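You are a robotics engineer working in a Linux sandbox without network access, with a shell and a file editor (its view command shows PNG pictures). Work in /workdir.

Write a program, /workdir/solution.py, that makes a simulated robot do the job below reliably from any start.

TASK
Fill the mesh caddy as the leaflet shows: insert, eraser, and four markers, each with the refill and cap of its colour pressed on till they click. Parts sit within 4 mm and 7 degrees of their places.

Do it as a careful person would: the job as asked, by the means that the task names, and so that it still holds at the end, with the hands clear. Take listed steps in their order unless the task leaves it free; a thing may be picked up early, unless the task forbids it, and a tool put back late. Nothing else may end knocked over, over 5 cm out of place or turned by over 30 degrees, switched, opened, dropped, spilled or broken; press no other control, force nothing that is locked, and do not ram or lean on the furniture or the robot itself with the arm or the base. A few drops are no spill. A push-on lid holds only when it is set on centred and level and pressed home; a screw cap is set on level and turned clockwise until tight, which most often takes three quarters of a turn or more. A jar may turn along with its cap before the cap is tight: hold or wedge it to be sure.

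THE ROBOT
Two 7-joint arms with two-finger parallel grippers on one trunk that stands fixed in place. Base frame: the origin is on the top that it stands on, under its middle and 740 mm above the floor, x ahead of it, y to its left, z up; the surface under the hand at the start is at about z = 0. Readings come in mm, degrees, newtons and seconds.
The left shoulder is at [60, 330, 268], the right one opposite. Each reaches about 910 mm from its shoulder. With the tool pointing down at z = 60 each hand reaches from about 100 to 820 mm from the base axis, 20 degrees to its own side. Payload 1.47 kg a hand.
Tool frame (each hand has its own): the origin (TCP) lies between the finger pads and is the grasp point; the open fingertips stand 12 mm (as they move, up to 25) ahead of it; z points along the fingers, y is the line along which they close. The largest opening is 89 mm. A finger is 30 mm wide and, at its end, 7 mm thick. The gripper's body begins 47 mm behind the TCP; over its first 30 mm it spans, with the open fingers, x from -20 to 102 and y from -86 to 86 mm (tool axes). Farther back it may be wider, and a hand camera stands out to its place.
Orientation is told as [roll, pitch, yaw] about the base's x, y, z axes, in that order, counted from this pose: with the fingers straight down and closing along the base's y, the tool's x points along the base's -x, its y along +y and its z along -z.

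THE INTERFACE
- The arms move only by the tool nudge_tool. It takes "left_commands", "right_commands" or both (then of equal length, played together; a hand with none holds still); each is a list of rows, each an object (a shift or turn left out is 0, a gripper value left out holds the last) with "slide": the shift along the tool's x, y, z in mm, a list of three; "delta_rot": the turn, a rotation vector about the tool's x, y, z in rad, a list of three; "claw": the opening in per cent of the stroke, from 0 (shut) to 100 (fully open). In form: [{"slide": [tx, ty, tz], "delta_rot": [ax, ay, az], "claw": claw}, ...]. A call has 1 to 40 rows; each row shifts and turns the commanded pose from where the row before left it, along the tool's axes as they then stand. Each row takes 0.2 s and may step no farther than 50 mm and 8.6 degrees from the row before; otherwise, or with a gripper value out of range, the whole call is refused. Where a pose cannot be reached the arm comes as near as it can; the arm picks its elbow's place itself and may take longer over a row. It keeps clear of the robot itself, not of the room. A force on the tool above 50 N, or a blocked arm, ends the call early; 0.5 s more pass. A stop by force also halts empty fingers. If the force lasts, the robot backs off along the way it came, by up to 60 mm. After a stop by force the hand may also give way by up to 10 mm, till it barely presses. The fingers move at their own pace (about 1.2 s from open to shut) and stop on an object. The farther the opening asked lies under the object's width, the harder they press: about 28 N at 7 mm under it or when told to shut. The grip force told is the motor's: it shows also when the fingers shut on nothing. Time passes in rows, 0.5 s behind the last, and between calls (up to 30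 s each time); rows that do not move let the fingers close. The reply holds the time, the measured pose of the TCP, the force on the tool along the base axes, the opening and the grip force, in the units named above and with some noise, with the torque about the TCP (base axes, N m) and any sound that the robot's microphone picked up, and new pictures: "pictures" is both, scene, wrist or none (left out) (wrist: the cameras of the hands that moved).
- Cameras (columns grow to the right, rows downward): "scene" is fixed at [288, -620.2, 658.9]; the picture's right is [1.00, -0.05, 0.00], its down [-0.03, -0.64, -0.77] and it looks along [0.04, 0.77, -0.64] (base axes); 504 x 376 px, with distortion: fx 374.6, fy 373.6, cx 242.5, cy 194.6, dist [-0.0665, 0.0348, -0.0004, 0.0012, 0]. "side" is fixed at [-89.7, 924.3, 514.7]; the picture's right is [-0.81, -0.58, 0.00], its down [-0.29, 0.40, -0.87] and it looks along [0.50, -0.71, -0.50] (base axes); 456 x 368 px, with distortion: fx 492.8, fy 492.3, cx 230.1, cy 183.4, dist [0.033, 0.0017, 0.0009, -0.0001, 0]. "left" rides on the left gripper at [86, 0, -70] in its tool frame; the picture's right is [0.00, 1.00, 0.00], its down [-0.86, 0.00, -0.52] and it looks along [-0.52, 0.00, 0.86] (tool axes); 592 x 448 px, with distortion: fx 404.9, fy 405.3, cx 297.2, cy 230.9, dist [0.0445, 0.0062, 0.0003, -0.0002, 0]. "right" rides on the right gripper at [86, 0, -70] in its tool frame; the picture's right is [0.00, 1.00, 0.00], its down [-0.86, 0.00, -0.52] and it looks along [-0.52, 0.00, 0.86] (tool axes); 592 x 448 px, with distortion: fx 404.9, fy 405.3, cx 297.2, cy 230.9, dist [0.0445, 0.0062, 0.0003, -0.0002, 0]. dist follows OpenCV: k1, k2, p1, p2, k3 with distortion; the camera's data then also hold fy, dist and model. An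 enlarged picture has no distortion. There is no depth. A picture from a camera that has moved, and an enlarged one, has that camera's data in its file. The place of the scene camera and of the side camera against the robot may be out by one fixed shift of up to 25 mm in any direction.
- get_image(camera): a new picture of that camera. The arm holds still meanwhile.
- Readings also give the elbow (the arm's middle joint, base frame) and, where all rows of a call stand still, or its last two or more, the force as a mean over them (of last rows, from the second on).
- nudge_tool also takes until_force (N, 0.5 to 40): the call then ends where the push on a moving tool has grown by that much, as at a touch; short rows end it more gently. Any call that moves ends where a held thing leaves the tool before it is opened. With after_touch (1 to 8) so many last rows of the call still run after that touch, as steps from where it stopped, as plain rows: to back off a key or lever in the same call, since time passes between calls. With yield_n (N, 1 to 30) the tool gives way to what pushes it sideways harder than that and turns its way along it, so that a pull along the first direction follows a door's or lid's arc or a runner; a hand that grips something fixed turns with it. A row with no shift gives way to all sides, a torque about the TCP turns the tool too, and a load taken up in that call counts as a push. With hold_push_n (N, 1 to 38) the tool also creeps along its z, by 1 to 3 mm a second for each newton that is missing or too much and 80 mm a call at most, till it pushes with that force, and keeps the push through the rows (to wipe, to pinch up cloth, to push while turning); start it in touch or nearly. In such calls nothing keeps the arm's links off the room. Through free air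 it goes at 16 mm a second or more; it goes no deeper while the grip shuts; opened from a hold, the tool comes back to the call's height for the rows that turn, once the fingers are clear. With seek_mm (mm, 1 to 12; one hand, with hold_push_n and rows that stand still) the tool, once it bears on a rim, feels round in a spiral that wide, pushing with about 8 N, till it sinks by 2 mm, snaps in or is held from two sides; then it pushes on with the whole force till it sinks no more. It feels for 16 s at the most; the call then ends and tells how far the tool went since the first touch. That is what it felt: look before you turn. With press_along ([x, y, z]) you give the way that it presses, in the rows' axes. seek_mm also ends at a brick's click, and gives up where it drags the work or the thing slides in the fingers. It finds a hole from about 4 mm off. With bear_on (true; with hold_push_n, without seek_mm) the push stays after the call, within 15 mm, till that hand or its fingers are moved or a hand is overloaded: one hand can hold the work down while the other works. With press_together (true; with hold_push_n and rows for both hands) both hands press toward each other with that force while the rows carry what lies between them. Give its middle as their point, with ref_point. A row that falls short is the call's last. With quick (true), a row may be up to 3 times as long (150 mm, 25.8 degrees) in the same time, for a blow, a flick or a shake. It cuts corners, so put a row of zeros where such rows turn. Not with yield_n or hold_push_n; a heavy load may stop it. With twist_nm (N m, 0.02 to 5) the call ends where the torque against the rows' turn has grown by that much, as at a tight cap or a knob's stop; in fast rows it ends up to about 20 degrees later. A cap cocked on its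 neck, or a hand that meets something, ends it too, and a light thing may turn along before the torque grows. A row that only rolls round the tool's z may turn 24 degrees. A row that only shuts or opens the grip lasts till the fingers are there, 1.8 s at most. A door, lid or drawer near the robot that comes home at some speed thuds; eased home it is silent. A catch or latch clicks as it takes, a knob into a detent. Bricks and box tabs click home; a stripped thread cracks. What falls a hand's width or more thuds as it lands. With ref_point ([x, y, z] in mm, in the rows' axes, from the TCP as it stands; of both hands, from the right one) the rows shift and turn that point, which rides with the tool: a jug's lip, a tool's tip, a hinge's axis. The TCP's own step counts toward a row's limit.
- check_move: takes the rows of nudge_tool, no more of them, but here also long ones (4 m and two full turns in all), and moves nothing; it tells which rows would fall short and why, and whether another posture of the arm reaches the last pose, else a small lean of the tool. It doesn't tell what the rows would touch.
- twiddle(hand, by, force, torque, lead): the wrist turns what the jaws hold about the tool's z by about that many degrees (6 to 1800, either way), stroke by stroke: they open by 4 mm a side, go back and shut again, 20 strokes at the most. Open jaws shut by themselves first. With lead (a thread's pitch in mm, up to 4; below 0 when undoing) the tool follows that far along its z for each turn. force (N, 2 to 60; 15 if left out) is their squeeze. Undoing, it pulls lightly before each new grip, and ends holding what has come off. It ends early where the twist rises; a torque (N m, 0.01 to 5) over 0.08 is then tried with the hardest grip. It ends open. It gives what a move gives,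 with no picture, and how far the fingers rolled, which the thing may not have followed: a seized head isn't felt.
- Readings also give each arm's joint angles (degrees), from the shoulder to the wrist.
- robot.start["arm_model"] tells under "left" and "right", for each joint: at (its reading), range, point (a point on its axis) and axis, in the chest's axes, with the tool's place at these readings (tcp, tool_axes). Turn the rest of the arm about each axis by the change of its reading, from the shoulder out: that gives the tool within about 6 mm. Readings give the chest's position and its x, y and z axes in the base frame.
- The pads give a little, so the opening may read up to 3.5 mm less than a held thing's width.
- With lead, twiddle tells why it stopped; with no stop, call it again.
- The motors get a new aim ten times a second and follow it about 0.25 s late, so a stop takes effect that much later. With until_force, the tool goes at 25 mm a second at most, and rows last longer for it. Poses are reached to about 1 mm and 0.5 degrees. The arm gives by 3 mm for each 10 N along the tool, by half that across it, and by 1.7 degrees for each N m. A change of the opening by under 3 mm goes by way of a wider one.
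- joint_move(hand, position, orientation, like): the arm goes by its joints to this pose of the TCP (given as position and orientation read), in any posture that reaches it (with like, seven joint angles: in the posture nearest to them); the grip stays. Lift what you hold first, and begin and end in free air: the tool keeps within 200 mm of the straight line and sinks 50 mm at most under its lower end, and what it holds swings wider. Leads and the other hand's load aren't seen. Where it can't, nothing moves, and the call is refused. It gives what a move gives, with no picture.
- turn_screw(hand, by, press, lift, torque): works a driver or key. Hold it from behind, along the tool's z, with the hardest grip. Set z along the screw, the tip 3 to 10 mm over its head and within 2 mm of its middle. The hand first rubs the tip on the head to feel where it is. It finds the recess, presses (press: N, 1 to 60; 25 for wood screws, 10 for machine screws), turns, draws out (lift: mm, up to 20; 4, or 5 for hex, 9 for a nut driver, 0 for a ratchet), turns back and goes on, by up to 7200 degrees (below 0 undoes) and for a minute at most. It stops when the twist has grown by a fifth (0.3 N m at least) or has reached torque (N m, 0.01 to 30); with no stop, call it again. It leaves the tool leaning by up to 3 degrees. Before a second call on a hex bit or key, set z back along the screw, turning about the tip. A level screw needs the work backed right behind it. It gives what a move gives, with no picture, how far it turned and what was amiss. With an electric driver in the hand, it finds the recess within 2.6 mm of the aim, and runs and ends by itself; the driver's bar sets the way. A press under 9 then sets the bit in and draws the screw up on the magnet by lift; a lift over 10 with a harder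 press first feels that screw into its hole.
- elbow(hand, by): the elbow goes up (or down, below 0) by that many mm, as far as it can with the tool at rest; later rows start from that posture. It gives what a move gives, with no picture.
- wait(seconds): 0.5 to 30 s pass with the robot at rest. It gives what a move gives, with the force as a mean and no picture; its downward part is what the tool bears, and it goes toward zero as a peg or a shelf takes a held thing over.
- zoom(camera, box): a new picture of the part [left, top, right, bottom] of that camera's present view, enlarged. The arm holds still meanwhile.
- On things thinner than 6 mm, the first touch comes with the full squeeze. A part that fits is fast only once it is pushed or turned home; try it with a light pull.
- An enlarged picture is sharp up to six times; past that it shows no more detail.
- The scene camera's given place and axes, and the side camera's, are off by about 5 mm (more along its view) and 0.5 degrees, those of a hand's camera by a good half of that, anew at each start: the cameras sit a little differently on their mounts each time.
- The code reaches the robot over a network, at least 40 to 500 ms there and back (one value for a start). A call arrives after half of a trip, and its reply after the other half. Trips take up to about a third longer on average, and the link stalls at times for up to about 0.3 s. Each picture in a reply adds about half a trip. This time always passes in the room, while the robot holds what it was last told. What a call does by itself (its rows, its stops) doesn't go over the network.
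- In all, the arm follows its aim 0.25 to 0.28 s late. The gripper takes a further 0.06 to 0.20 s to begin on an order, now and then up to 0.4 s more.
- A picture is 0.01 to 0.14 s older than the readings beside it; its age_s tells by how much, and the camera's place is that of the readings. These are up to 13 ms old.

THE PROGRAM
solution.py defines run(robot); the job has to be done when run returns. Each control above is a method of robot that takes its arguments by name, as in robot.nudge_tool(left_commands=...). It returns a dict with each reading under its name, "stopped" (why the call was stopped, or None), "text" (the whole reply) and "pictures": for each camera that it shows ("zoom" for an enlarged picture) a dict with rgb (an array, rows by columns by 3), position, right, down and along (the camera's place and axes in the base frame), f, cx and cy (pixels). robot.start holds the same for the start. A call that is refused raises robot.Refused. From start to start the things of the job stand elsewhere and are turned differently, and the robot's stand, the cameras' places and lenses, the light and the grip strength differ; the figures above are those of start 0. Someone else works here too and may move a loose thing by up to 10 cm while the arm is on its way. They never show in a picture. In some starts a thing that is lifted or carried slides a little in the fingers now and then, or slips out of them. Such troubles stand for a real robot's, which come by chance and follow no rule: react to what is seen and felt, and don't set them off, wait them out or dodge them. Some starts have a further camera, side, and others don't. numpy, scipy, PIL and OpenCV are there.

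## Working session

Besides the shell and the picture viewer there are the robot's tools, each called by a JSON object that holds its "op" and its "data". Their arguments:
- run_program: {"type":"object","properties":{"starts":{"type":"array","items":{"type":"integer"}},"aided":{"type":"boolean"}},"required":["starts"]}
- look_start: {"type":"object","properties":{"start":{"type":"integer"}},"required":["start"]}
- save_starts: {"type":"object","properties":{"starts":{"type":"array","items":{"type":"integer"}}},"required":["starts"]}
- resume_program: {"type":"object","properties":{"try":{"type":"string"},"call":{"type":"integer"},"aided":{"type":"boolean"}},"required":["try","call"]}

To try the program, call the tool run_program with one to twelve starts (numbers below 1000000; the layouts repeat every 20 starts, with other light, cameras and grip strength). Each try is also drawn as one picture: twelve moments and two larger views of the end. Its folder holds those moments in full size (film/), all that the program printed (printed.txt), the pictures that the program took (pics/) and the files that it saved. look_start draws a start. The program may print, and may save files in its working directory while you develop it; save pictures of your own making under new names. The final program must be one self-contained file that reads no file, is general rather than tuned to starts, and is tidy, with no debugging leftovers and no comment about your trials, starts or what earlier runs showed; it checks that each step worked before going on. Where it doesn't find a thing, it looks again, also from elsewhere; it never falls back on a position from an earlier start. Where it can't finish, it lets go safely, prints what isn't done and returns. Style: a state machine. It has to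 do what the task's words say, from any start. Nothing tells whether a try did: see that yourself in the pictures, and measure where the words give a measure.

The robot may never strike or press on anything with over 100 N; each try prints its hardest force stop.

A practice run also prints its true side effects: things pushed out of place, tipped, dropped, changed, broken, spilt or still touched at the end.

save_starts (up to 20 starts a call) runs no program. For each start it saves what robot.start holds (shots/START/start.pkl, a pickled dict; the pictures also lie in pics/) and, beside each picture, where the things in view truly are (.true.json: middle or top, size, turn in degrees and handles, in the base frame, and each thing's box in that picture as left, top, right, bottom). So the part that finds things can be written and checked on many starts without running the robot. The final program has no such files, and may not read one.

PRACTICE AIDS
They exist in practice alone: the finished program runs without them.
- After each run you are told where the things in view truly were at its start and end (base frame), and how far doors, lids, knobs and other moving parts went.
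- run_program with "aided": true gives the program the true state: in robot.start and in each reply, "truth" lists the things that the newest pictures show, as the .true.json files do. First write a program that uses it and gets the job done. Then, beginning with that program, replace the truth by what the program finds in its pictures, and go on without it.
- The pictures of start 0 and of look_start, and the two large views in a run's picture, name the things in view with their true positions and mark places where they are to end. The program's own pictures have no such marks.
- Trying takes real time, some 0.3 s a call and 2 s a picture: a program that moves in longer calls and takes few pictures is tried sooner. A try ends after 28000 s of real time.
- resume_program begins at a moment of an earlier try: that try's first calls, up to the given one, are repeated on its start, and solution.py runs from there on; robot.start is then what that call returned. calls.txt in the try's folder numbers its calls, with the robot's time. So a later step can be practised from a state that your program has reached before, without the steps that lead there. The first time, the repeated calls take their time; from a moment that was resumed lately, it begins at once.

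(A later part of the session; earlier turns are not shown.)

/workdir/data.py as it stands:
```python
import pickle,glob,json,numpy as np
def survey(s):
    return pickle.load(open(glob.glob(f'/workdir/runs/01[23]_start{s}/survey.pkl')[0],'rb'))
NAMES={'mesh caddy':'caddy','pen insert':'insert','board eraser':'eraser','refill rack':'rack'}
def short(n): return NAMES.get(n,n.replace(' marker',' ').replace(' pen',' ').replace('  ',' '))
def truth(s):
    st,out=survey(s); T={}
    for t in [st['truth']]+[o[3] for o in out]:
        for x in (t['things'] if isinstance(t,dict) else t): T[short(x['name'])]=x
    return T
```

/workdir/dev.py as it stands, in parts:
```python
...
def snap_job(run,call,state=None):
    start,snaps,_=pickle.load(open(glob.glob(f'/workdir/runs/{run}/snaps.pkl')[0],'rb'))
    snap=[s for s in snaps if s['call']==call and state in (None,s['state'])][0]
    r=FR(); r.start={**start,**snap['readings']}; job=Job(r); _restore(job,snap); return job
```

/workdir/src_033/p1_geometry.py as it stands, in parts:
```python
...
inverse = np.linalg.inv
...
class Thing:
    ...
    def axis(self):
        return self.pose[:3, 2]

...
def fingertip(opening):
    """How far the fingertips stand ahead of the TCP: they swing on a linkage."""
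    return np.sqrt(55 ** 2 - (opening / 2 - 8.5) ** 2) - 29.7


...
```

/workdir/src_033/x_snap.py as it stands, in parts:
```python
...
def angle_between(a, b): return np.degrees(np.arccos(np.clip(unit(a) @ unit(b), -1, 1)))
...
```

View /workdir/runs/034_start417/film.png

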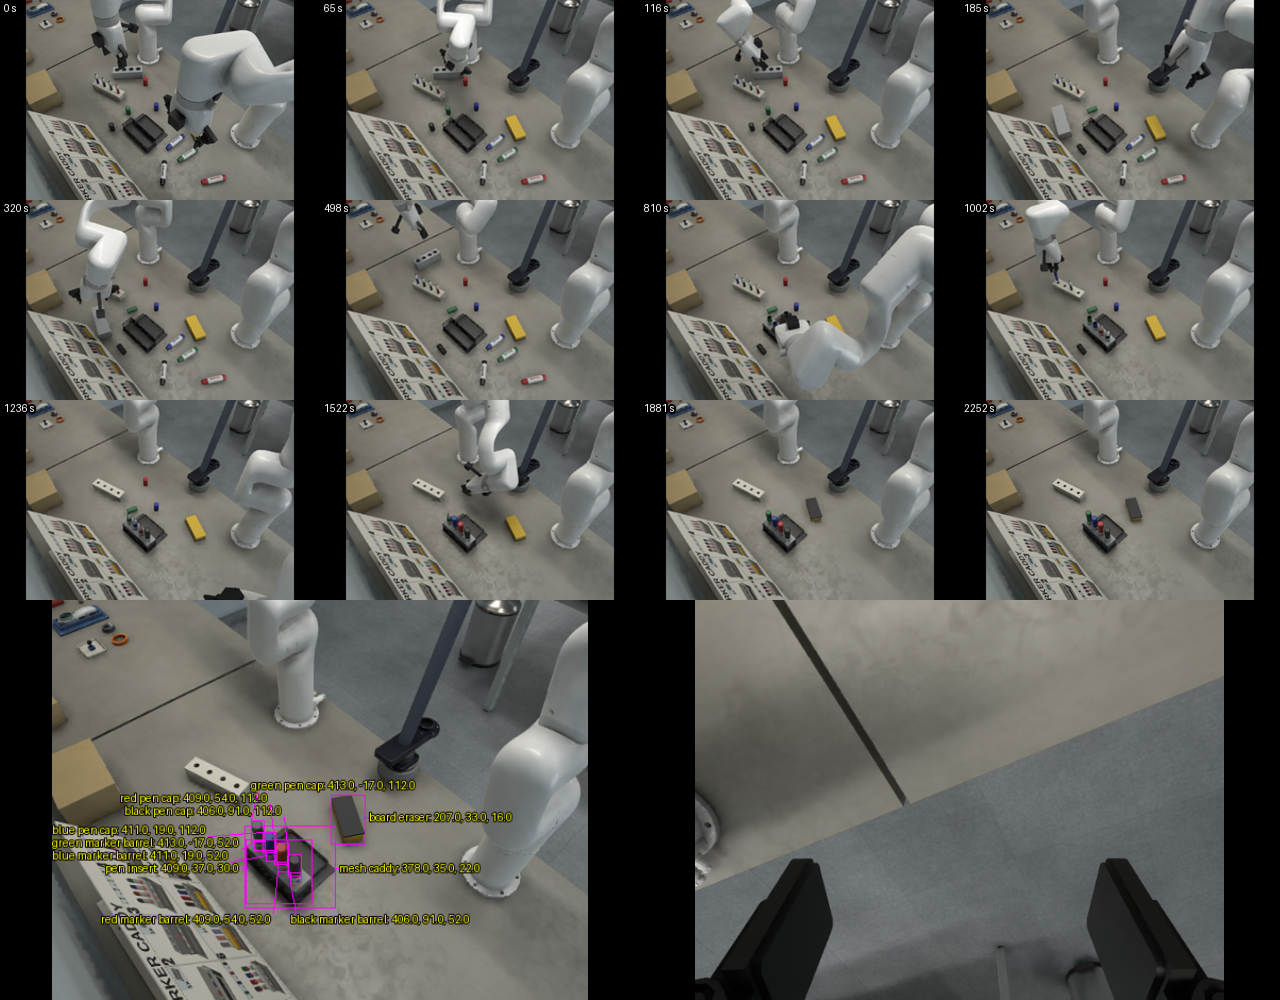

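```bash
cd /workdir && cat src/p2_vision.py
```

```text
# -------------------------------------------------------------------- vision

TINTED = 0.35
# The parts of an outline that have to lie on edges in a picture.
LOST, FOUND, SURE = 0.45, 0.6, 0.8
# The part of an outline that has to be in sight to judge a thing by it.
SEEN = 0.4
# How far a fit may move a thing along and about the axes.
ON_DESK = np.array([30, 30, 0.01, 0.01, 0.01, 30])
NEARLY_STILL = np.array([2, 2, 0.01, 0.01, 0.01, 2])
SEATED = np.array([2, 2, 0.01, 0.01, 0.01, 0.2])
LYING_STILL = np.array([4, 4, 1, 0.01, 0.01, 4])
JUST_SEATED = np.array([2, 2, 2, 2, 2, 1])
GRIPPED = np.array([0.15, 0.15, 0.15, 0.15, 0.15, 0.01])
SLIDING = np.array([3, 0.3, 3, 0.3, 3, 0.01])
FIXED, FREE = np.full(6, 0.01), np.full(6, 10.)
MOUNT_SPREAD = np.array([3, 3, 6, 0.35, 0.35, 0.35])
# Further starts for a fit, which may otherwise cling to a false edge close by.
AROUND = np.array([frame(3 * heading(yaw)) for yaw in range(0, 360, 45)])

Outline = namedtuple('Outline', 'points normals signs share')
Match = namedtuple('Match', 'support share')


def tint(rgb, colour):
    """How strongly pixels show a colour: about 0 for the desk, over TINTED for a part."""
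    red, green, blue = np.moveaxis(rgb, -1, 0)
    high, low = np.maximum(np.maximum(red, green), blue), np.minimum(np.minimum(red, green), blue)
    if colour == 'black':
        return -0.8 * np.log(high + 0.03) - 1.5 * np.maximum((high - low) / (high + 0.2) - 0.1, 0)
    if colour == 'white':
        return 1.6 * np.log(low + 0.03)
    if colour == 'slate':
        return 5 * (blue - red) * (low > 0.75 * high)
    lead = {'red': 1.4 * (red - np.maximum(green, blue)),
            'green': 2 * np.minimum(green - red, 2 * (green - blue)),
            'blue': 1.4 * (blue - np.maximum(red, green)),
            'yellow': np.minimum(red, green) - blue}
    return np.maximum(lead[colour], 0) / (high + 0.1)


def sample(image, pixels):
    pixels = pixels.astype(np.float32)
    return cv2.remap(image, pixels[..., 0], pixels[..., 1], cv2.INTER_LINEAR,
                     borderMode=cv2.BORDER_REPLICATE)


class View:
    """A picture of a hand's camera, without distortion and with the desk's grey as 1."""

    def __init__(self, picture, hand):
        self.hand = hand
        self.reported = from_axes(*(picture[key] for key in ('position', 'right', 'down', 'along')))
        self.tool = self.reported @ inverse(CAMERA_ON_TOOL)
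        self.fingers = fingers(self.tool, hand.opening)
        self.load = hand.load and hand.load.at(self.tool @ hand.hold)
        self.focal, self.centre = picture['f'], np.array([picture['cx'], picture['cy']])
        rgb = picture['rgb'].astype(np.float32)
        self.size = np.array(rgb.shape[1::-1])
        some = rgb[::4, ::4].reshape(-1, 3)
        greys = some[(np.ptp(some, axis=1) < 0.3 * some.max(1)) & (some.max(1) > 70)]
        grey = np.median(greys, 0) if len(greys) else np.full(3, 130, np.float32)
        self.rgb = cv2.GaussianBlur(rgb / grey, (0, 0), 0.7)
        self.tints = {}

    @property
    def pose(self):
        return self.reported @ self.hand.mount

    def project(self, points):
        pose = self.pose
        local = (points - pose[:3, 3]) @ pose[:3, :3]
        return self.centre + self.focal * local[..., :2] / np.maximum(local[..., 2:], 1)

    def rays(self, pixels):
        local = np.c_[(pixels - self.centre) / self.focal, np.ones(len(pixels))]
        return unit(local) @ self.pose[:3, :3].T

    def contains(self, pixels, border=0):
        return np.all((pixels >= border) & (pixels <= self.size - 1 - border), -1)

    def tint(self, colour):
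        if colour not in self.tints:
            self.tints[colour] = tint(self.rgb, colour)
        return self.tints[colour]

    def cast(self, pixels, things):
        """The pieces of the things and the hand, and how far each pixel's ray runs to each."""
        origin, rays = self.pose[:3, 3], self.rays(pixels)
        pieces, depths = [], []
        for thing in filter(None, dict.fromkeys([*things, self.fingers, self.load])):
            offset = thing.centre - origin
            if offset @ offset - np.max(rays @ offset, initial=0) ** 2 < thing.size @ thing.size / 4:
                turned = thing.pose[:3, :3]
                for piece in thing.pieces:
                    pieces.append((thing, piece))
                    depths.append(piece.entry((origin - thing.pose[:3, 3]) @ turned, rays @ turned))
        return pieces, np.reshape(depths, (len(pieces), len(pixels)))

    def rim(self, thing, piece):
        """Points on the contour of a piece, in its own frame, and its normals in the picture."""
        pixels = self.project(apply(thing.pose, piece.vertices))
        hull = cv2.convexHull(pixels.astype(np.float32), returnPoints=False)[:, 0]
        hull = np.r_[hull, hull[0]]
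        sides = np.diff(pixels[hull], axis=0)
        arc = np.r_[0, np.cumsum(np.linalg.norm(sides, axis=1))]
        marks = np.linspace(0, arc[-1], int(np.clip(arc[-1] / 3, 16, 200)), endpoint=False)
        points = np.transpose([np.interp(marks, arc, column) for column in piece.vertices[hull].T])
        tangents = unit(sides[np.minimum(np.searchsorted(arc, marks, 'right'), len(sides)) - 1])
        return points, tangents[:, ::-1] * [1, -1]

    def outline(self, thing, others):
        """Where the thing's colour ends in this view, as far as that can be seen."""
        rims = [self.rim(thing, piece) for piece in thing.pieces]
        points, normals = (np.vstack(part) for part in zip(*rims))
        owners = np.repeat(np.arange(len(rims)), [len(rim[0]) for rim in rims])
        tinted = np.array([piece.tinted for piece in thing.pieces])[owners]
        world = apply(thing.pose, points)
        pixels, ranges = self.project(world), np.linalg.norm(world - self.pose[:3, 3], axis=1)
        pieces, depths = self.cast(np.vstack([pixels - 1.5 * normals, pixels + 3 * normals]),
                                   [thing, *others])
        own = np.array([owner is thing for owner, _ in pieces] + [False])
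        alike = np.array([piece.tinted and owner.colour == thing.colour
                          for owner, piece in pieces] + [False])
        inside, outside = np.split(np.vstack([depths, np.full(2 * len(points), 1e6)]), 2, axis=1)
        if not own.any():
            return Outline(points[:0], normals[:0], owners[:0], 0)
        each = np.arange(len(points))
        surface = np.minimum(inside[owners, each], ranges + 3)
        inside[owners, each] = outside[owners, each] = np.inf
        beside = np.where(own[:, None], outside, np.inf).argmin(0)
        beside_alike = alike[beside] & np.isfinite(outside[beside, each])
        edge = (inside[own].min(0) >= surface - 0.001) & (tinted != beside_alike)
        seen = (edge & self.contains(pixels, 4) & (inside[~own].min(0) >= surface - 1)
                & (outside[~own].min(0) >= ranges - 3) & (tinted != alike[outside.argmin(0)]))
        return Outline(points[seen], normals[seen], np.where(tinted, 1, -1)[seen],
                       seen.sum() / max(edge.sum(), 1))

    def edges(self, thing, outline, reach):
        """Look along the outline's normals for the edge: its pixels, and where there is one."""
        steps = np.arange(-reach - 3, reach + 4)
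        pixels = self.project(apply(thing.pose, outline.points))
        outward = outline.normals * outline.signs[:, None]
        profiles = sample(self.rgb, pixels[:, None] + steps[:, None] * outward[:, None])
        tints = tint(profiles, thing.colour)
        slopes = np.linalg.norm(profiles[:, 2:] - profiles[:, :-2], axis=-1)[:, 1:-1]
        falls = (tints[:, :-6] - tints[:, 6:] > 0.15) | (tints[:, 1:-5] - tints[:, 5:-1] > 0.15)
        before, here, after = slopes[:, :-2], slopes[:, 1:-1], slopes[:, 2:]
        faintest = 0 if thing.kind == 'insert' else 0.15      # light falls on the walls of its holes
        peaks = falls & (tints[:, 1:-5] > faintest) & (here >= before) & (here > after)
        strength = peaks * np.sqrt(here) / (1 + (steps[3:-3] / reach) ** 2)
        best = np.arange(len(pixels)), strength.argmax(1)
        bend = np.minimum(before[best] - 2 * here[best] + after[best], -1e-6)
        offsets = steps[3:-3][best[1]] + np.clip((before - after)[best] / (2 * bend), -1, 1)
        return pixels + offsets[:, None] * outward, peaks[best]

    def match(self, thing, others, allowed=1.8, skip=0):
        """The part of the visible outline that lies on edges, and the part that is visible.

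        What is less than `skip` above or below the thing's middle does not count.
        """
        outline = self.outline(thing, others)
        counts = np.abs(outline.points[:, 2] - thing.middle[2]) >= skip
        if counts.sum() < 10:
            return Match(0, 0)
        pixels, found = self.edges(thing, outline, int(allowed) + 1)
        misses = np.linalg.norm(pixels - self.project(apply(thing.pose, outline.points)), axis=1)
        return Match(np.mean(found * np.exp(-(misses / allowed) ** 4), where=counts), outline.share)

    def reaches(self, thing, doubt):
        """How many pixels to search in each round of a fit that starts `doubt` mm off."""
        scale = self.focal / np.linalg.norm(thing.centre - self.pose[:3, 3])
        return np.geomspace(max(doubt * scale, 4), 3, 4).round().astype(int).tolist() + [3]


def levers(points, pulls, pose):
    """How shifts along and turns about the axes of a pose move points along `pulls`."""
    return np.c_[pulls @ pose[:3, :3], np.radians(np.cross(points - pose[:3, 3], pulls)) @ pose[:3, :3]]


def fit(looks, views, others, reaches, spread=ON_DESK, pivot=None, hand=None):
    """Move a thing until the outlines of its looks lie on the edges that the views show.

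    `spread` tells how far it may move along and about the axes of the base,
    or those of `pivot`. With `hand`, the mount of its camera is fitted too.
    """
    spreads = np.r_[spread, MOUNT_SPREAD if hand else FIXED]
    moved = np.r_[np.zeros(6), untwist(hand.mount) if hand else np.zeros(6)]
    for reach in reaches:
        about = frame(looks[0].centre) if pivot is None else pivot
        rows, misses, weights = [np.zeros((0, len(spreads)))], [[]], [[]]
        for view, look in product(views, looks):
            outline = view.outline(look, others)
            if len(outline.points) < 10:
                continue
            pixels, found = view.edges(look, outline, reach)
            world, normals = apply(look.pose, outline.points[found]), outline.normals[found]
            here = view.project(world)
            pulls = np.transpose([np.sum((view.project(world + 0.01 * axis) - here) * normals, 1)
                                  for axis in np.eye(3)]) / 0.01
            rows.append(np.c_[levers(world, pulls, about), -levers(world, pulls, view.pose) * (view.hand is hand)])
            misses.append(np.sum((pixels[found] - here) * normals, 1))
            weights.append(np.full(len(world), min(60 / len(found), 2)))
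        rows, misses, weights = np.vstack(rows), np.concatenate(misses), np.concatenate(weights)
        step = np.zeros(len(spreads))
        for scale in np.geomspace(reach, max(0.15 * reach, 0.6), 5):
            weighted = rows.T * weights / (1 + ((misses - rows @ step) / scale) ** 2) ** 2
            step = np.linalg.solve(weighted @ rows + np.diag(spreads ** -2.),
                                   weighted @ misses - moved / spreads ** 2)
        moved += step
        for look in looks:
            look.pose = about @ twist(step[:6]) @ inverse(about) @ look.pose
        if hand:
            hand.mount = hand.mount @ twist(step[6:])


def resting_poses(thing):
    """The ways in which a loose thing can rest on the desk, all over the origin."""
    if thing.kind not in ROUND:
        return np.array([turn(Z, yaw) for yaw in range(0, 360 if thing.kind == 'caddy' else 180, 6)])
    slope = 1.7 if thing.kind == 'refill' else 0
    lying = frame([0, 0, thing.pieces[0].radius]) @ turn(Y, 90 - slope)
    upright = frame([0, 0, RACK_FLOOR if thing.kind == 'refill' else 0])
    return np.array([upright] + [turn(Z, yaw) @ lying for yaw in range(0, 360, 8)])


def likeness(view, thing, poses):
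    """A quick score for many poses: the colour within the tinted pieces, less that around them."""
    inner, outer = [], []
    for piece in thing.pieces:
        if piece.tinted:
            probes = piece.vertices[::6]
            if piece.core.any():
                corners = piece.vertices[6::12].reshape(-1, 4, 3)[[0, -1]]
                probes = np.linspace(corners, np.roll(corners, 1, 1), 8)[:-1].reshape(-1, 3)
                probes = np.unique(probes, axis=0)
            spokes = probes - piece.centre
            inner.append(probes - 0.3 * np.clip(spokes, -14, 14) - 0.03 * spokes)
            outer.append(probes + 5 * unit(spokes * [1, 1, 0.5]) + 0.05 * spokes)
    colour = np.clip(view.tint(thing.colour), -TINTED, 1.5 * TINTED)
    pixels = [view.project(apply(poses, np.vstack(points))) for points in (inner, outer)]
    contrast = sample(colour, pixels[0]) - 0.7 * sample(colour, pixels[1])
    return np.mean(contrast * view.contains(pixels[1]), 1)


def patches(view, colour, others):
    """The middles and areas of the patches of a colour that no known thing accounts for.

    Shadows may join patches, so their strongest parts are listed as well.
    """
    tints = view.tint(colour).copy()
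    rows, columns = np.nonzero(tints > TINTED)
    depths = view.cast(np.c_[columns, rows], [other for other in others if other.kind != 'rack'])[1]
    tints[rows, columns] *= np.isinf(depths).all(0)
    found = np.zeros((0, 3))
    for level in np.multiply(TINTED, [1, 1.5, 2]):
        _, _, boxes, middles = cv2.connectedComponentsWithStats((tints > level).astype(np.uint8))
        new = np.all(np.linalg.norm(middles[1:, None] - found[:, :2], axis=-1) > 4, 1)
        found = np.vstack([found, np.c_[middles, boxes[:, cv2.CC_STAT_AREA]][1:][new]])
    return found[:, :2], found[:, 2]


def patch_poses(view, thing, others, rests):
    """For each patch of the thing's colour, the poses `rests` shifted to put a tinted piece on it."""
    middles, areas = patches(view, thing.colour, others)
    origin = view.pose[:3, 3]
    tinted = [piece for piece in thing.pieces if piece.tinted]
    anchors = np.array([piece.centre for piece in tinted])
    if thing.kind == 'caddy':
        anchors = np.mgrid[-20:21:10, -20:21:10, 12:13].reshape(3, -1).T
    anchors = apply(rests, anchors)
    sizes = np.sort([np.ptp(piece.vertices, axis=0) for piece in tinted])
    for area, ray in zip(areas, view.rays(middles)):
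        extent = np.sqrt(area) * origin[2] / max(-ray[2], 0.01) / view.focal
        if 0.4 * sizes[:, 1].min() < extent < 1.8 * sizes.max() and ray[2] < -0.25:
            spots = origin + ray * (anchors[..., 2:] - origin[2]) / ray[2]
            poses = np.repeat(rests, anchors.shape[1], 0)
            poses[:, :3, 3] += (spots - anchors).reshape(-1, 3)
            yield poses


def distinct(thing, poses, scores, count, apart=None):
    """The numbers of the best poses that differ from each other."""
    apart = apart or 0.2 * thing.size.max()
    corners = np.array([[0, 0, 0], thing.size / 2 * (Z if thing.kind in ROUND else X)])
    marks = apply(poses, corners + thing.middle)
    left, chosen = np.argsort(-scores), []
    while len(left) and len(chosen) < count:
        chosen.append(left[0])
        left = left[np.linalg.norm(marks[left] - marks[left[0]], axis=-1).max(1) > apart]
    return chosen


def confirm(thing, view, others, doubt):
    """Fit a copy of the thing to one view, allowing for the camera's error; return it and its match."""
    trial = thing.at(thing.pose)
    if len(view.outline(trial, others).points) < 10:
        return trial, Match(0, 0)
    depth = 0.3 if view.hand.calibrated else 4
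    spread = np.array([doubt, doubt, depth, 0.01, 0.01, doubt])
    fit([trial], [view], others, view.reaches(trial, doubt), spread)
    match = view.match(trial, others)
    ray = trial.centre - view.pose[:3, 3]
    trial.pose = frame(ray * (thing.centre - trial.centre)[2] / ray[2]) @ trial.pose
    return trial, match


def follow(thing, view, others):
    """Like confirm, but a poor match is tried again from other poses near by."""
    tries = [confirm(thing, view, others, 10)]
    if tries[0][1].share > SEEN and tries[0][1].support < SURE:
        poses = poses_around(thing, 15, 3, 15, 3)
        tries += [confirm(thing.at(poses[i]), view, others, 4)
                  for i in distinct(thing, poses, likeness(view, thing, poses), 2, 5)]
    return max(tries, key=lambda result: result[1].support * min(result[1].share, tries[0][1].share))


def find(thing, views, others, hints=(), company=()):
    """The thing's pose and how well the views bear it out, from 0 to 1.

    `hints` are poses to try first; `company` are things, posed in the thing's
    frame, that go with it.
    """
    def around(pose):
        rack = [Thing('rack', pose=pose @ frame(-RACK_FLOOR * Z))]
        return [*others, *(other.at(pose @ other.pose) for other in company),
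                *(rack if thing.kind == 'refill' and pose[2, 2] > 0.9 else [])]

    def weigh(leads):
        best, doubt = (None, 0), min(6 + 0.04 * thing.size.max(), 14)
        for rank, (_, view, pose) in enumerate(sorted(leads, key=lambda lead: -lead[0])):
            if rank >= (20 if best[1] > FOUND else 50):
                break
            trial, match = confirm(thing.at(pose), view, around(pose), doubt)
            if match.support > max(best[1] - 0.1, 0.4) and not overlaps(trial, others):
                supports, shares = np.transpose([
                    match if other is view else confirm(trial, other, around(trial.pose), doubt)[1]
                    for other in views])
                quality = supports @ shares / max(shares.sum(), 0.8 if thing.kind == 'cap' else 0.5)
                best = (trial.pose, quality) if quality > best[1] else best
        return best

    best = (None, 0)
    if len(hints):
        scores = np.array([likeness(view, thing, hints) for view in views])
        total = scores.sum(0)
        best = weigh([(total[i], view, hints[i]) for i in distinct(thing, hints, total, 5)
                      for view, score in zip(views, scores[:, i]) if score])
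    if best[1] < FOUND and thing.colour != 'white':
        leads = []
        for view in views:
            for poses in patch_poses(view, thing, others, resting_poses(thing)):
                scores = likeness(view, thing, poses)
                leads += [(scores[i], view, poses[i]) for i in {0, *distinct(thing, poses, scores, 4)}]
        best = weigh(leads)
    return best


def tumbled_poses(thing):
    """Poses of every slant over the origin, on the desk and on top of other things."""
    if thing.kind in ROUND:
        angles = product(range(0, 360, 12), range(0, 181, 15), [0])
    else:
        angles = product(range(0, 180, 10), (-30, -15, 0, 15, 30, 90), range(0, 180, 18))
    poses = np.array([turn(Z, yaw) @ turn(Y, pitch) @ turn(X, roll) for yaw, pitch, roll in angles])
    poses[:, 2, 3] = -apply(poses, thing.vertices)[..., 2].min(1)
    return np.vstack([frame(level * Z) @ poses for level in (0, 25, 50)])


def shaken(thing, poses, spread, random):
    """The poses, each shifted and turned about the thing's middle at random."""
    moves = np.tile(np.eye(4), (len(poses), 1, 1))
    moves[:, :3, 3], spins = random.normal(0, spread, (2, len(poses), 3))
    moves[:, :3, :3] = Rotation.from_rotvec(spins, degrees=True).as_matrix()
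    return poses @ frame(thing.middle) @ moves @ frame(-thing.middle)


def fit_looks(thing, views, others, spread):
    """Fit a thing by all its colours; return its pose and how well the views bear that out."""
    looks = thing.at(thing.pose).looks()
    fit(looks, views, others, views[0].reaches(thing, 8), spread)
    supports, shares = np.transpose([view.match(look, others) for view, look in product(views, looks)])
    sunk = apply(looks[0].pose, thing.vertices)[:, 2].min() < -5
    return looks[0].pose, 0 if sunk else supports @ shares / max(shares.sum(), 0.6 * len(looks))


def find_fallen(thing, views, others):
    """Like find, for a part that may lie in any way, also on top of other things."""
    looks, random = thing.looks(), np.random.default_rng(0)
    plain = min(looks, key=lambda look: look.colour == 'black')
    alike = [other for other in others if other.kind in ('leaflet', 'mast', 'column')
             or plain.colour in [look.colour for look in other.looks()]]
    tumbled, leads = tumbled_poses(thing), []

    def score(poses):
        return sum(likeness(view, look, poses) for view, look in product(views, looks))

    for view in views:
        for poses in patch_poses(view, plain, alike, tumbled):
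            poses = poses[np.argsort(-likeness(view, plain, poses))[:200]]
            leads.append((score(poses).max(), poses))
    tries = [(None, 0)]
    for _, poses in sorted(leads, key=lambda lead: -lead[0])[:6]:
        for spread in (8, 6, 4, 2):
            poses = poses[np.argsort(-score(poses))[:40]]
            poses = np.vstack([poses, shaken(thing, np.repeat(poses, 25, 0), spread, random)])
        pose = poses[score(poses).argmax()]
        for roll in range(0, 360, 180 if thing.kind in ROUND else 90):
            trial = thing.at(pose @ frame(thing.middle) @ turn(X, roll) @ frame(-thing.middle))
            # The insert has no upside down: its holes go right through.
            if thing.kind != 'insert' or trial.axis[2] > -0.5:
                tries.append(fit_looks(trial, views, others, FREE))
    return max(tries, key=lambda result: result[1])


def overlaps(thing, others):
    return any(other.distance(thing.centre) < 5 for other in others)


def leaflet_poses():
    """Where a leaflet may lean at the back of the desk, facing the robot."""
    return np.array([frame([x, y, 6]) @ turn(Z, yaw) @ turn(X, 60) for x in range(420, 640, 8)
                     for y in range(-320, 321, 16) for yaw in range(-104, -75, 4)])


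def rack_poses(refill):
    """Where the rack may be, given one refill that stands in it."""
    return np.array([frame(refill.centre * [1, 1, 0]) @ turn(Z, yaw) @ frame(slot * RACK_PITCH * X)
                     for slot in (0.5, 1.5) for yaw in range(0, 360, 3)])


def slot_poses(rack):
    return np.array([rack.pose @ frame([slot * RACK_PITCH, 0, RACK_FLOOR])
                     for slot in (-1.5, -0.5, 0.5, 1.5)])


def poses_around(thing, reach, step, swing, swing_step):
    """The thing's pose, shifted over the desk and turned about its middle."""
    shifts = np.mgrid[-reach:reach + 1:step, -reach:reach + 1:step, :1].reshape(3, -1).T
    turned = [frame(thing.centre) @ turn(Z, yaw) @ frame(-thing.centre) @ thing.pose
              for yaw in range(-swing, swing + 1, swing_step)]
    poses = np.repeat(turned, len(shifts), 0)
    poses[:, :3, 3] += np.tile(shifts, (len(turned), 1))
    return poses
```

View /workdir/runs/034_start401/film.png

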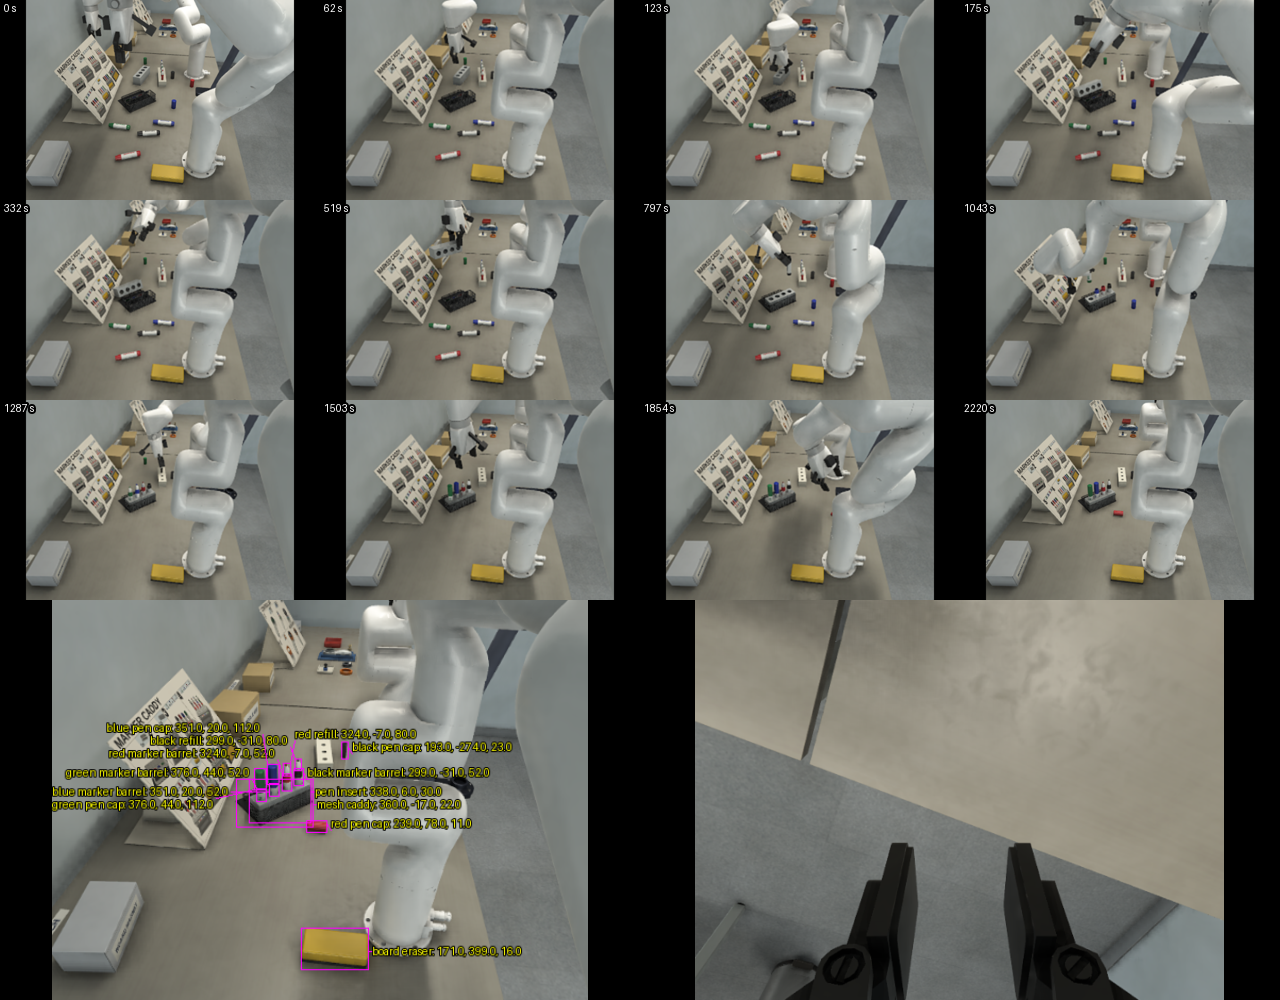

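```bash
cd /workdir && cat dev.py | head -80; echo ------; cat t21.py; echo -----; cat t33.py; echo ----; awk '/^#879 /,/^#1020 /' runs/034_start401/log.txt | cut -c1-220 | head -60
```

```text
import sys,time,pickle; sys.path.insert(0,'/workdir')
from data import *
import cv2
for _f in ('p1_geometry','p2_vision','p3_motion','p4_desk','p5_job'): exec(compile(open(f'/workdir/src/{_f}.py').read(),f'/workdir/src/{_f}.py','exec'))
class FH:
    def __init__(s,side): s.side=side; s.mount=np.eye(4); s.opening=88.8; s.calibrated=False; s.load=None
def load_views(s):
    st,out=survey(s); H={k:FH(k) for k in ('left','right')}
    return [View(o[2],H[o[0]]) for o in out],H,st
def true_thing(n,t):
    kind=n.split()[-1]; col={'caddy':'black','insert':'black','eraser':'yellow','rack':'white','leaflet':'white'}.get(kind,n.split()[0])
    th=Thing(kind,col); c=np.array(t['centre'])
    if kind=='leaflet':
        th.pose=frame([c[0],c[1],0])@turn(Z,t['yaw'])@frame([0,-96.5,6])@turn(X,LT); return th
    R=turn(Z,t['yaw'])@turn(X,t['tilt'])
    th.pose=frame(c)@R@frame(-th.middle); return th
def draw(view,things,others=(),k=2):
    im=cv2.resize(np.clip(view.rgb[...,::-1]*140,0,255).astype(np.uint8),None,fx=k,fy=k,interpolation=cv2.INTER_CUBIC)
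    al=[t for t in list(things)+list(others) if t.pose is not None]
    for t in things:
        if t.pose is None: continue
        o=view.outline(t,[x for x in al if x is not t])
        if len(o.points)==0: continue
        px=view.project(apply(t.pose,o.points)); e,f=view.edges(t,o,3)
        for p,q,ff in zip(px,e,f):
            ok=ff and np.linalg.norm(p-q)<1.5
            cv2.circle(im,tuple(((p+.5)*k*16-8).astype(int)),12,(0,255,0) if ok else (0,0,255),-1,cv2.LINE_AA,4)
    for pc in view.fingers.pieces:
        h=cv2.convexHull((view.project(apply(view.fingers.pose,pc.vertices))*k).astype(np.int32)); cv2.polylines(im,[h],True,(255,255,0),1)
    return im
COLS=[Thing('column',pose=frame([60,y,0]),pieces=[drum(66,[(0,0),(15,0)]),drum(48,[(15,0),(268,0)])]) for y in (330,-330)]
LT=60
def crop(view,th,others,px=300,k=None):
    p=view.project(apply(th.pose,th.vertices)); c=(p.min(0)+p.max(0))/2; r=np.ptp(p,axis=0).max()/2+12
    k=px/(2*r); im=draw(view,[th],others,k=k)
    return cv2.getRectSubPix(im,(px,px),tuple(map(float,(c+.5)*k)))
import glob
KIND=lambda n:(n.split()[-1],{'caddy':'black','insert':'black','eraser':'yellow','rack':'white','leaflet':'white'}.get(n,n.split()[0]))
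def logged(run):
    """views of a logged run: dict n -> View with .things (belief), .true, .rec"""
    out={}
    for r in pickle.load(open(glob.glob(f'/workdir/runs/{run}/views.pkl')[0],'rb')):
        h=FH(r['side']); h.mount=r['mount']; h.opening=r['opening']; h.calibrated=not np.allclose(h.mount,np.eye(4))
        if r['load']: h.load=Thing(*KIND(r['load'])); h.hold=r['hold']
        P=r['reported']; rgb=cv2.imdecode(r['png'],1)
        v=View(dict(position=P[:3,3],right=P[:3,0],down=P[:3,1],along=P[:3,2],f=r['focal'],cx=r['centre'][0],cy=r['centre'][1],rgb=rgb),h)
        v.rgb=rgb.astype(np.float32)/120; v.rec=r
        v.things={n:Thing(*KIND(n),p) for n,p in r['things'].items()}
        v.true={n:true_thing(n,t) for n,t in r['truth'].items() if 'box' not in n}
        out[r['n']]=v
    return out
def sheet(ims,cols,name='v/a.png'):
    ims=list(ims)
    while len(ims)%cols: ims.append(ims[0]*0)
    cv2.imwrite('/workdir/'+name,np.vstack([np.hstack(ims[i:i+cols]) for i in range(0,len(ims),cols)]))
exec(open('/workdir/src/x_snap.py').read())
class FR:
    class Refused(Exception): pass
def snap_job(run,call,state=None):
    start,snaps,_=pickle.load(open(glob.glob(f'/workdir/runs/{run}/snaps.pkl')[0],'rb'))
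    snap=[s for s in snaps if s['call']==call and state in (None,s['state'])][0]
    r=FR(); r.start={**start,**snap['readings']}; job=Job(r); _restore(job,snap); return job
------
"""find_fallen on the last survey of the failed 027 runs"""
exec(open('/workdir/dev.py').read())
CASES={100:'green refill',101:'insert',105:'insert',107:'insert',112:'blue cap',117:'eraser',119:'red barrel'}
def drawn(v,th,others,px=256):
    c=v.project(th.centre[None])[0]; r=max(np.ptp(v.project(apply(th.pose,th.vertices)),axis=0).max()/2+12,40); k=px/(2*r)
    return cv2.getRectSubPix(draw(v,th.looks()[:1],others,k=k) if th.kind!='insert' else draw(v,th.looks()[1:],others,k=k),(px,px),tuple(map(float,(c+.5)*k)))
ims=[]
for s,name in CASES.items():
    if len(sys.argv)>1 and str(s) not in sys.argv: continue
    V=logged(f'027_start{s}'); L=open(f'runs/027_start{s}/log.txt').read().splitlines()
    i=max(i for i,l in enumerate(L) if ' survey' in l and l[0]=='#'); c0=int(L[i].split()[0][1:]); c1=[int(l.split()[0][1:]) for l in L[i+1:] if l[0]=='#'][0]
    views=[v for v in V.values() if c0<v.rec['call']<=c1 and v.hand.calibrated]
    T={}
    for v in views: T.update(v.rec['truth'])
    th=Thing(*KIND(name)); others=[t for n,t in views[-1].things.items() if n!=name and (n!='caddy' or th.colour=='black')]+MAST+COLS
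    t0=time.time(); pose,q=find_fallen(th,views,others)
    if pose is None: print(s,name,len(views),'none'); continue
    th.pose=pose
    print(s,name,len(views),f'q={q:.2f} {time.time()-t0:.0f}s err',(th.centre-T[name]['centre']).round(1),'tilt',round(angle_between(th.axis,Z)),T[name]['tilt'],'caddy' in views[-1].things,flush=True)
    vs=sorted(views,key=lambda v:-v.outline(th.looks()[th.kind=='insert'],others).share); ims+=[drawn(v,th,others) for v in vs[:2]]
sheet(ims,6)
-----
from dev import *
def last(run,state):
    L=open(f'runs/{run}/log.txt').read().splitlines(); return int([l for l in L if l[0]=='#' and f' {state} ' in l][-1].split()[0][1:])
CASES={'a':('032_start305',None),'b':('032_start307',None),'c':('032_start312',1250),'d':('032_start312',1401),'e':('032_start319',1360),'f':('032_start319',1403),'g':('032_start319',1609)}
for k in sys.argv[1]:
    run_,c=CASES[k]; job=snap_job(run_,c or last(run_,'choose'),'choose'); d=job.desk
    step=job.open_steps()[0]; part=step.part; print(run_,c,part.name,part.centre.round(),part.pose[2,:3].round(2))
    for hop in range(4):
        t0=time.time(); way=job.best_way(step) or job.way_round(step)
        if not way: print('   no way',f'{time.time()-t0:.0f}s'); break
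        T=way.plans[0].path[-1]; hold=inverse(T)@part.pose
        put=None if way.aside is None else job.plan_putting(way.hand,part,hold,way.aside)[0]
        print('  ',way.hand.side,f'cost {way.plans[0].cost:.0f} J6 {way.plans[0].posture[5]:.0f} tilt {angle_between(T[:3,2],-Z):.0f} w {span(part,hold):.0f} tips',(inverse(part.pose)@T@[0,0,24,1])[:3].round(),put and f'put cost {put.cost:.0f} J6 {put.posture[5]:.0f} tilt {angle_between(put.path[-1][:3,2],-Z):.0f} at {part.at(way.aside).centre.round()} up {way.aside[2,:3].round(1)}',f'{time.time()-t0:.0f}s',flush=True)
        if way.aside is None: break
        part.pose=way.aside
----
#879 t=1494.4 r=1754 recover red cap right w=0.2 F=[-0.4,-0.4,-0.6]
#879 t=1494.4 r=1754 choose red cap right w=0.2 F=[-0.4,-0.4,-0.6]
#879 t=1494.4 r=1754 revisit red cap right w=0.2 F=[-0.4,-0.4,-0.6]
    v150 refine red cap [0.12,0.84] [324.8,-6.7,111.8] ERR[251.8,-86.7,100.8] tilt 0.0/90
  TROUBLE the red cap is not in the red barrel
#886 t=1503.1 r=1760 recover red cap right w=88.5 F=[-0.9,0.0,0.1]
#886 t=1503.1 r=1760 survey red cap right w=88.5 F=[-0.9,0.0,0.1]
    search 6 unknown []
#908 t=1533.2 r=1782 choose red cap right w=88.5 F=[-0.3,0.2,-0.5]
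#908 t=1533.2 r=1782 examine red cap right w=88.5 F=[-0.3,0.2,-0.5]
    find_fallen red cap views=4 q=0.99 ('[73.0,81.0,12.0]', 'ERR[-0.1,0.6,1.4] tilt 90.4/90')
    v160 located red cap stray=True [73.0,81.0,12.0] up=[-1.0,-0.01,-0.01] ERR[-0.1,0.6,1.4] tilt 90.4/90
#950 t=1582.5 r=1814 choose red cap left w=88.7 F=[0.0,0.5,-0.9]
#950 t=1582.5 r=1820 approach red cap left w=88.7 F=[0.0,0.5,-0.9]
    #951 ODD joint_move 9.9s from [39.0,-31.0,-1.0,160.0,37.0,79.0,-147.0] like [58.0,-25.0,0.0,150.0,26.0,74.0,9.0] got [57.0,-25.0,2.0,150.0,27.0,75.0,8.0]
#958 t=1601.2 r=1833 grip red cap left w=32.0 F=[0.0,-0.2,-0.3]
    settle [-0.1,0.0,-0.1]
  TROUBLE the red cap is not in the fingers
#966 t=1611.8 r=1839 recover red cap left w=0.1 F=[2.2,-0.6,5.1]
#969 t=1617.2 r=1843 choose red cap left w=32.2 F=[-0.3,0.6,0.2]
#969 t=1617.2 r=1843 examine red cap left w=32.2 F=[-0.3,0.6,0.2]
    find_fallen red cap views=4 q=0.99 ('[68.0,74.0,12.0]', 'ERR[-0.2,-0.1,1.5] tilt 90.6/90')
    v169 located red cap stray=True [68.0,74.0,12.0] up=[-0.99,-0.14,-0.01] ERR[-0.2,-0.1,1.5] tilt 90.6/90
#1011 t=1672.6 r=1883 choose red cap left w=88.9 F=[0.3,0.3,-0.1]
#1011 t=1672.6 r=1890 approach red cap left w=88.9 F=[0.3,0.3,-0.1]
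    #1012 ODD joint_move 9.1s from [157.0,-43.0,6.0,174.0,-45.0,84.0,138.0] like [60.0,-25.0,0.0,150.0,27.0,74.0,10.0] got [61.0,-24.0,-1.0,149.0,27.0,74.0,10.0]
#1019 t=1690.7 r=1899 grip red cap left w=31.4 F=[0.3,0.5,-0.3]
    settle [-0.2,-0.1,-0.7]
  TROUBLE the red cap is not in the fingers
#1024 t=1698.0 r=1904 recover red cap left w=0.1 F=[2.1,0.1,5.8]
#1027 t=1703.2 r=1907 choose red cap left w=31.9 F=[-0.4,0.3,0.1]
#1027 t=1703.2 r=1907 examine red cap left w=31.9 F=[-0.4,0.3,0.1]
    find_fallen red cap views=4 q=0.98 ('[66.0,73.0,13.0]', 'ERR[-0.2,0.2,1.7] tilt 90.8/90')
    v178 located red cap stray=True [66.0,73.0,13.0] up=[-0.97,0.26,-0.01] ERR[-0.2,0.2,1.7] tilt 90.8/90
#1070 t=1758.6 r=1949 choose red cap left w=88.2 F=[-0.3,-0.4,0.5]
#1070 t=1758.6 r=1954 approach red cap left w=88.2 F=[-0.3,-0.4,0.5]
    #1071 ODD joint_move 8.3s from [153.0,-42.0,10.0,174.0,-44.0,82.0,137.0] like [60.0,-24.0,0.0,149.0,27.0,74.0,10.0] got [61.0,-24.0,-1.0,149.0,27.0,73.0,10.0]
#1078 t=1775.7 r=1965 grip red cap left w=32.8 F=[-0.5,-0.8,-0.1]
    settle [-0.8,-1.0,0.2]
  TROUBLE the red cap is not in the fingers
#1087 t=1787.0 r=1971 recover red cap left w=0.0 F=[1.5,-1.2,6.0]
#1090 t=1792.4 r=1974 choose red cap left w=32.0 F=[0.7,0.2,0.7]
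#1090 t=1792.4 r=1974 examine red cap left w=32.0 F=[0.7,0.2,0.7]
    find_fallen red cap views=4 q=0.99 ('[64.0,71.0,12.0]', 'ERR[-0.0,0.4,1.5] tilt 90.0/89')
    v187 located red cap stray=True [64.0,71.0,12.0] up=[-1.0,-0.1,0.0] ERR[-0.0,0.4,1.5] tilt 90.0/89
#1130 t=1845.5 r=2005 choose red cap left w=88.5 F=[0.2,-0.7,-1.3]
#1130 t=1845.5 r=2010 approach red cap left w=88.5 F=[0.2,-0.7,-1.3]
    #1131 ODD joint_move 8.5s from [156.0,-41.0,6.0,173.0,-45.0,83.0,139.0] like [61.0,-24.0,0.0,149.0,27.0,74.0,10.0] got [61.0,-24.0,-0.0,149.0,27.0,74.0,10.0]
#1138 t=1862.8 r=2023 grip red cap left w=32.2 F=[-1.0,0.8,0.0]
    settle [0.2,0.4,0.2]
  TROUBLE the red cap is not in the fingers
#1143 t=1870.1 r=2027 recover red cap left w=0.0 F=[1.7,-0.4,5.4]
#1146 t=1875.5 r=2030 choose red cap left w=31.9 F=[-0.5,-0.7,-0.3]
#1146 t=1875.5 r=2030 examine red cap left w=31.9 F=[-0.5,-0.7,-0.3]
    find_fallen red cap views=4 q=0.98 ('[63.0,70.0,13.0]', 'ERR[-0.5,-0.2,1.6] tilt 90.6/90')
    v196 located red cap stray=True [63.0,70.0,13.0] up=[-1.0,-0.03,-0.01] ERR[-0.5,-0.2,1.6] tilt 90.6/90
#1187 t=1929.3 r=2064 choose red cap left w=88.8 F=[0.0,0.3,0.6]
#1187 t=1929.3 r=2069 approach red cap left w=88.8 F=[0.0,0.3,0.6]
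#1195 t=1947.2 r=2079 grip red cap left w=32.4 F=[-0.1,0.1,0.1]
    settle [-0.3,-0.0,-0.1]
```

```bash
cd /workdir && cat > t35.py <<'E'
from dev import *
run_='034_start401'
for c,st in ((950,'approach'),(958,'grip'),(1019,'grip'),(1195,'grip')):
    job=snap_job(run_,c,st); part=job.step.part
    P=job.plans[0].path[-1] if st=='approach' else job.hand.path[-1]
    hold=inverse(P)@part.pose
    print(c,st,'aside',None if job.aside is None else job.aside[:3,3].round(),'tilt',round(angle_between(P[:3,2],-Z)),'tool y',P[:3,1].round(2),'tool z',P[:3,2].round(2),'cap axis',part.axis.round(2))
    print('   cap centre in tool',(inverse(P)@np.r_[part.centre,1])[:3].round(1),'axis in tool',hold[:3,2].round(2),'tip',fingertip(22.5).round(1),'tip shut',fingertip(0).round(1))
    for sx in (-15,15):
        print('   corner',[ (P@[sx,sy,fingertip(22.5),1])[:3].round(1) for sy in (-11,11)])
E
OMP_NUM_THREADS=1 python3 t35.py; sed -n 955,968p runs/034_start401/calls.txt | cut -c1-260; awk '/^#1195 /,0' runs/034_start401/log.txt | cut -c1-200 | head -70
```

```text
950 approach aside [240.  80.   0.] tilt 30 tool y [-0.53 -0.79  0.31] tool z [-0.51  0.   -0.86] cap axis [ 0.83 -0.56 -0.01]
   cap centre in tool [-25.2   0.   39.6] axis in tool [ 0.91 -0.   -0.42] tip 25.2 tip shut 24.6
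   corner [array([93. , 83. , 17.2]), array([81.3, 65.6, 24. ])]
   corner [array([113.3,  64.6,   5.2]), array([101.6,  47.2,  12. ])]
958 grip aside [240.  80.   0.] tilt 30 tool y [-0.53 -0.79  0.31] tool z [-0.51  0.   -0.86] cap axis [ 0.83 -0.56 -0.01]
   cap centre in tool [-25.2   0.   39.6] axis in tool [ 0.91 -0.   -0.42] tip 25.2 tip shut 24.6
   corner [array([93. , 83. , 17.2]), array([81.3, 65.6, 24. ])]
   corner [array([113.3,  64.6,   5.2]), array([101.6,  47.2,  12. ])]
1019 grip aside [240.  80.   0.] tilt 31 tool y [-0.53 -0.79  0.31] tool z [-0.51  0.01 -0.86] cap axis [ 0.83 -0.56 -0.01]
   cap centre in tool [-25.2  -0.   39.4] axis in tool [ 0.91  0.   -0.41] tip 25.2 tip shut 24.6
   corner [array([87.8, 76.2, 17.2]), array([76.1, 58.9, 24. ])]
   corner [array([108.1,  57.7,   5.1]), array([96.4, 40.4, 11.9])]
1195 grip aside [240.  80.   0.] tilt 31 tool y [-0.55 -0.77  0.31] tool z [-0.51  0.02 -0.86] cap axis [ 0.81 -0.59 -0.01]
   cap centre in tool [-25.2   0.   39.4] axis in tool [ 0.91  0.   -0.41] tip 25.2 tip shut 24.6
   corner [array([82.5, 71.5, 17.3]), array([70.3, 54.6, 24.1])]
   corner [array([102.3,  52.5,   5.3]), array([90.1, 35.5, 12.1])]
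955 1595.2 s zoom
956 1600.1 s nudge_tool
957 1601.2 s wait
958 1601.3 s zoom
959 1603.5 s nudge_tool
960 1604.5 s nudge_tool
961 1605.5 s nudge_tool
962 1606.5 s nudge_tool
963 1607.5 s nudge_tool
964 1608.5 s nudge_tool
965 1610.2 s nudge_tool
966 1611.8 s nudge_tool
967 1613.7 s nudge_tool
968 1615.5 s nudge_tool
#1195 t=1947.2 r=2079 grip red cap left w=32.4 F=[-0.1,0.1,0.1]
    settle [-0.3,-0.0,-0.1]
  TROUBLE the red cap is not in the fingers
#1204 t=1958.6 r=2084 recover red cap left w=0.1 F=[0.5,0.2,4.5]
#1207 t=1963.6 r=2087 choose red cap left w=31.8 F=[0.9,0.2,0.0]
#1207 t=1963.6 r=2087 examine red cap left w=31.8 F=[0.9,0.2,0.0]
    find_fallen red cap views=4 q=0.98 ('[60.0,67.0,13.0]', 'ERR[-0.4,0.4,1.6] tilt 91.1/90')
    v205 located red cap stray=True [60.0,67.0,13.0] up=[-0.98,-0.21,-0.02] ERR[-0.4,0.4,1.6] tilt 91.1/90
#1246 t=2016.6 r=2119 choose red cap left w=88.3 F=[-0.4,-1.0,0.2]
#1246 t=2016.6 r=2123 approach red cap right w=88.5 F=[-0.9,0.6,0.2]
    #1247 ODD joint_move 6.7s from [49.0,-0.0,-6.0,139.0,35.0,91.0,-153.0] like [9.0,-1.0,-7.0,135.0,21.0,86.0,-147.0] got [27.0,-1.0,-24.0,135.0,20.0,86.0,-146.0]
#1258 t=2044.1 r=2137 grip red cap right w=54.9 F=[0.2,0.2,0.6]
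    settle [0.7,-0.4,0.1]
#1267 t=2055.9 r=2143 lift red cap right w=45.0 F=[0.1,0.3,0.2] lean=52
#1269 t=2059.4 r=2147 put_down red cap right w=45.0 F=[1.0,-0.7,-0.7]
    settle [-0.3,-0.5,-1.1]
    #1279 nudge_tool t=2077.6 stopped=stopped in row 23 (right hand): the force on the tool changed by as much as was asked; the commanded pose now  heard=None
#1282 t=2082.4 r=2167 choose red cap right w=55.7 F=[0.8,0.1,0.0]
#1282 t=2082.4 r=2167 examine red cap right w=55.7 F=[0.8,0.1,0.0]
    find_fallen red cap views=4 q=0.98 ('[240.0,86.0,13.0]', 'ERR[0.4,0.6,1.6] tilt 90.0/90')
    v214 located red cap stray=True [240.0,86.0,13.0] up=[-1.0,0.09,-0.0] ERR[0.4,0.6,1.6] tilt 90.0/90
#1321 t=2135.4 r=2201 choose red cap left w=88.3 F=[0.9,-1.2,0.1]
#1321 t=2135.4 r=2201 measure red cap right w=55.6 F=[0.5,-0.2,0.2]
    v220 refine caddy [0.88,0.61] [359.3,-17.4,22.7] ERR[-0.7,-0.4,0.7] yaw 0.6 tilt 0
    v220 refine insert [0.86,0.54] [337.2,5.2,30.0] ERR[-0.8,-0.8,-0.0] yaw -0.3 tilt 0
    v220 refine black barrel [0.96,0.40] [298.6,-31.9,51.6] ERR[-0.4,-0.9,-0.4] tilt 0.0/0
    v220 refine red barrel [0.90,0.42] [323.4,-7.5,51.6] ERR[-0.6,-0.5,-0.4] tilt 0.0/0
    v220 refine blue barrel [0.99,0.24] [350.4,19.2,51.6] ERR[-0.6,-0.8,-0.4] tilt 0.0/0
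    v220 refine green barrel [0.90,0.24] [375.2,43.6,51.6] ERR[-0.8,-0.4,-0.4] tilt 0.0/0
    v220 refine green refill [0.00,0.00] [375.2,43.6,79.7] ERR[-0.8,-0.4,-0.3] tilt 0.0/0
    v220 refine blue refill [0.00,0.00] [350.4,19.2,79.7] ERR[-0.6,-0.8,-0.3] tilt 0.0/0
    v220 refine red refill [0.99,0.41] [323.6,-7.4,79.7] ERR[-0.4,-0.4,-0.3] tilt 0.0/0
    v220 refine black refill [0.98,0.39] [298.8,-31.9,79.8] ERR[-0.2,-0.9,-0.2] tilt 0.0/0
    v220 refine green cap [0.93,0.86] [375.3,43.5,111.8] ERR[-0.7,-0.5,-0.2] tilt 0.0/0
    v220 refine blue cap [0.91,0.86] [350.6,19.1,111.8] ERR[-0.4,-0.9,-0.2] tilt 0.0/0
#1335 t=2161.0 r=2218 approach red cap right w=88.5 F=[-0.6,-0.4,-0.5]
#1343 t=2177.5 r=2227 grip red cap right w=32.8 F=[0.3,1.1,0.5]
    settle [0.8,-1.1,-0.0]
#1352 t=2188.8 r=2234 lift red cap right w=22.7 F=[0.0,0.0,0.1] lean=-75
#1354 t=2192.4 r=2237 carry red cap right w=22.7 F=[-0.8,-0.1,0.1]
  TROUBLE the right arm finds no way to the work
#1354 t=2192.4 r=2237 recover red cap right w=22.7 F=[-0.8,-0.1,0.1]
#1354 t=2192.4 r=2237 carry red cap right w=22.7 F=[-0.8,-0.1,0.1]
  TROUBLE the right arm finds no way to the work
#1354 t=2192.4 r=2237 give_up red cap right w=22.7 F=[-0.8,-0.1,0.1]
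#1354 t=2192.4 r=2237 put_down red cap right w=22.7 F=[-0.8,-0.1,0.1]
    settle [-0.5,-0.3,0.5]
```

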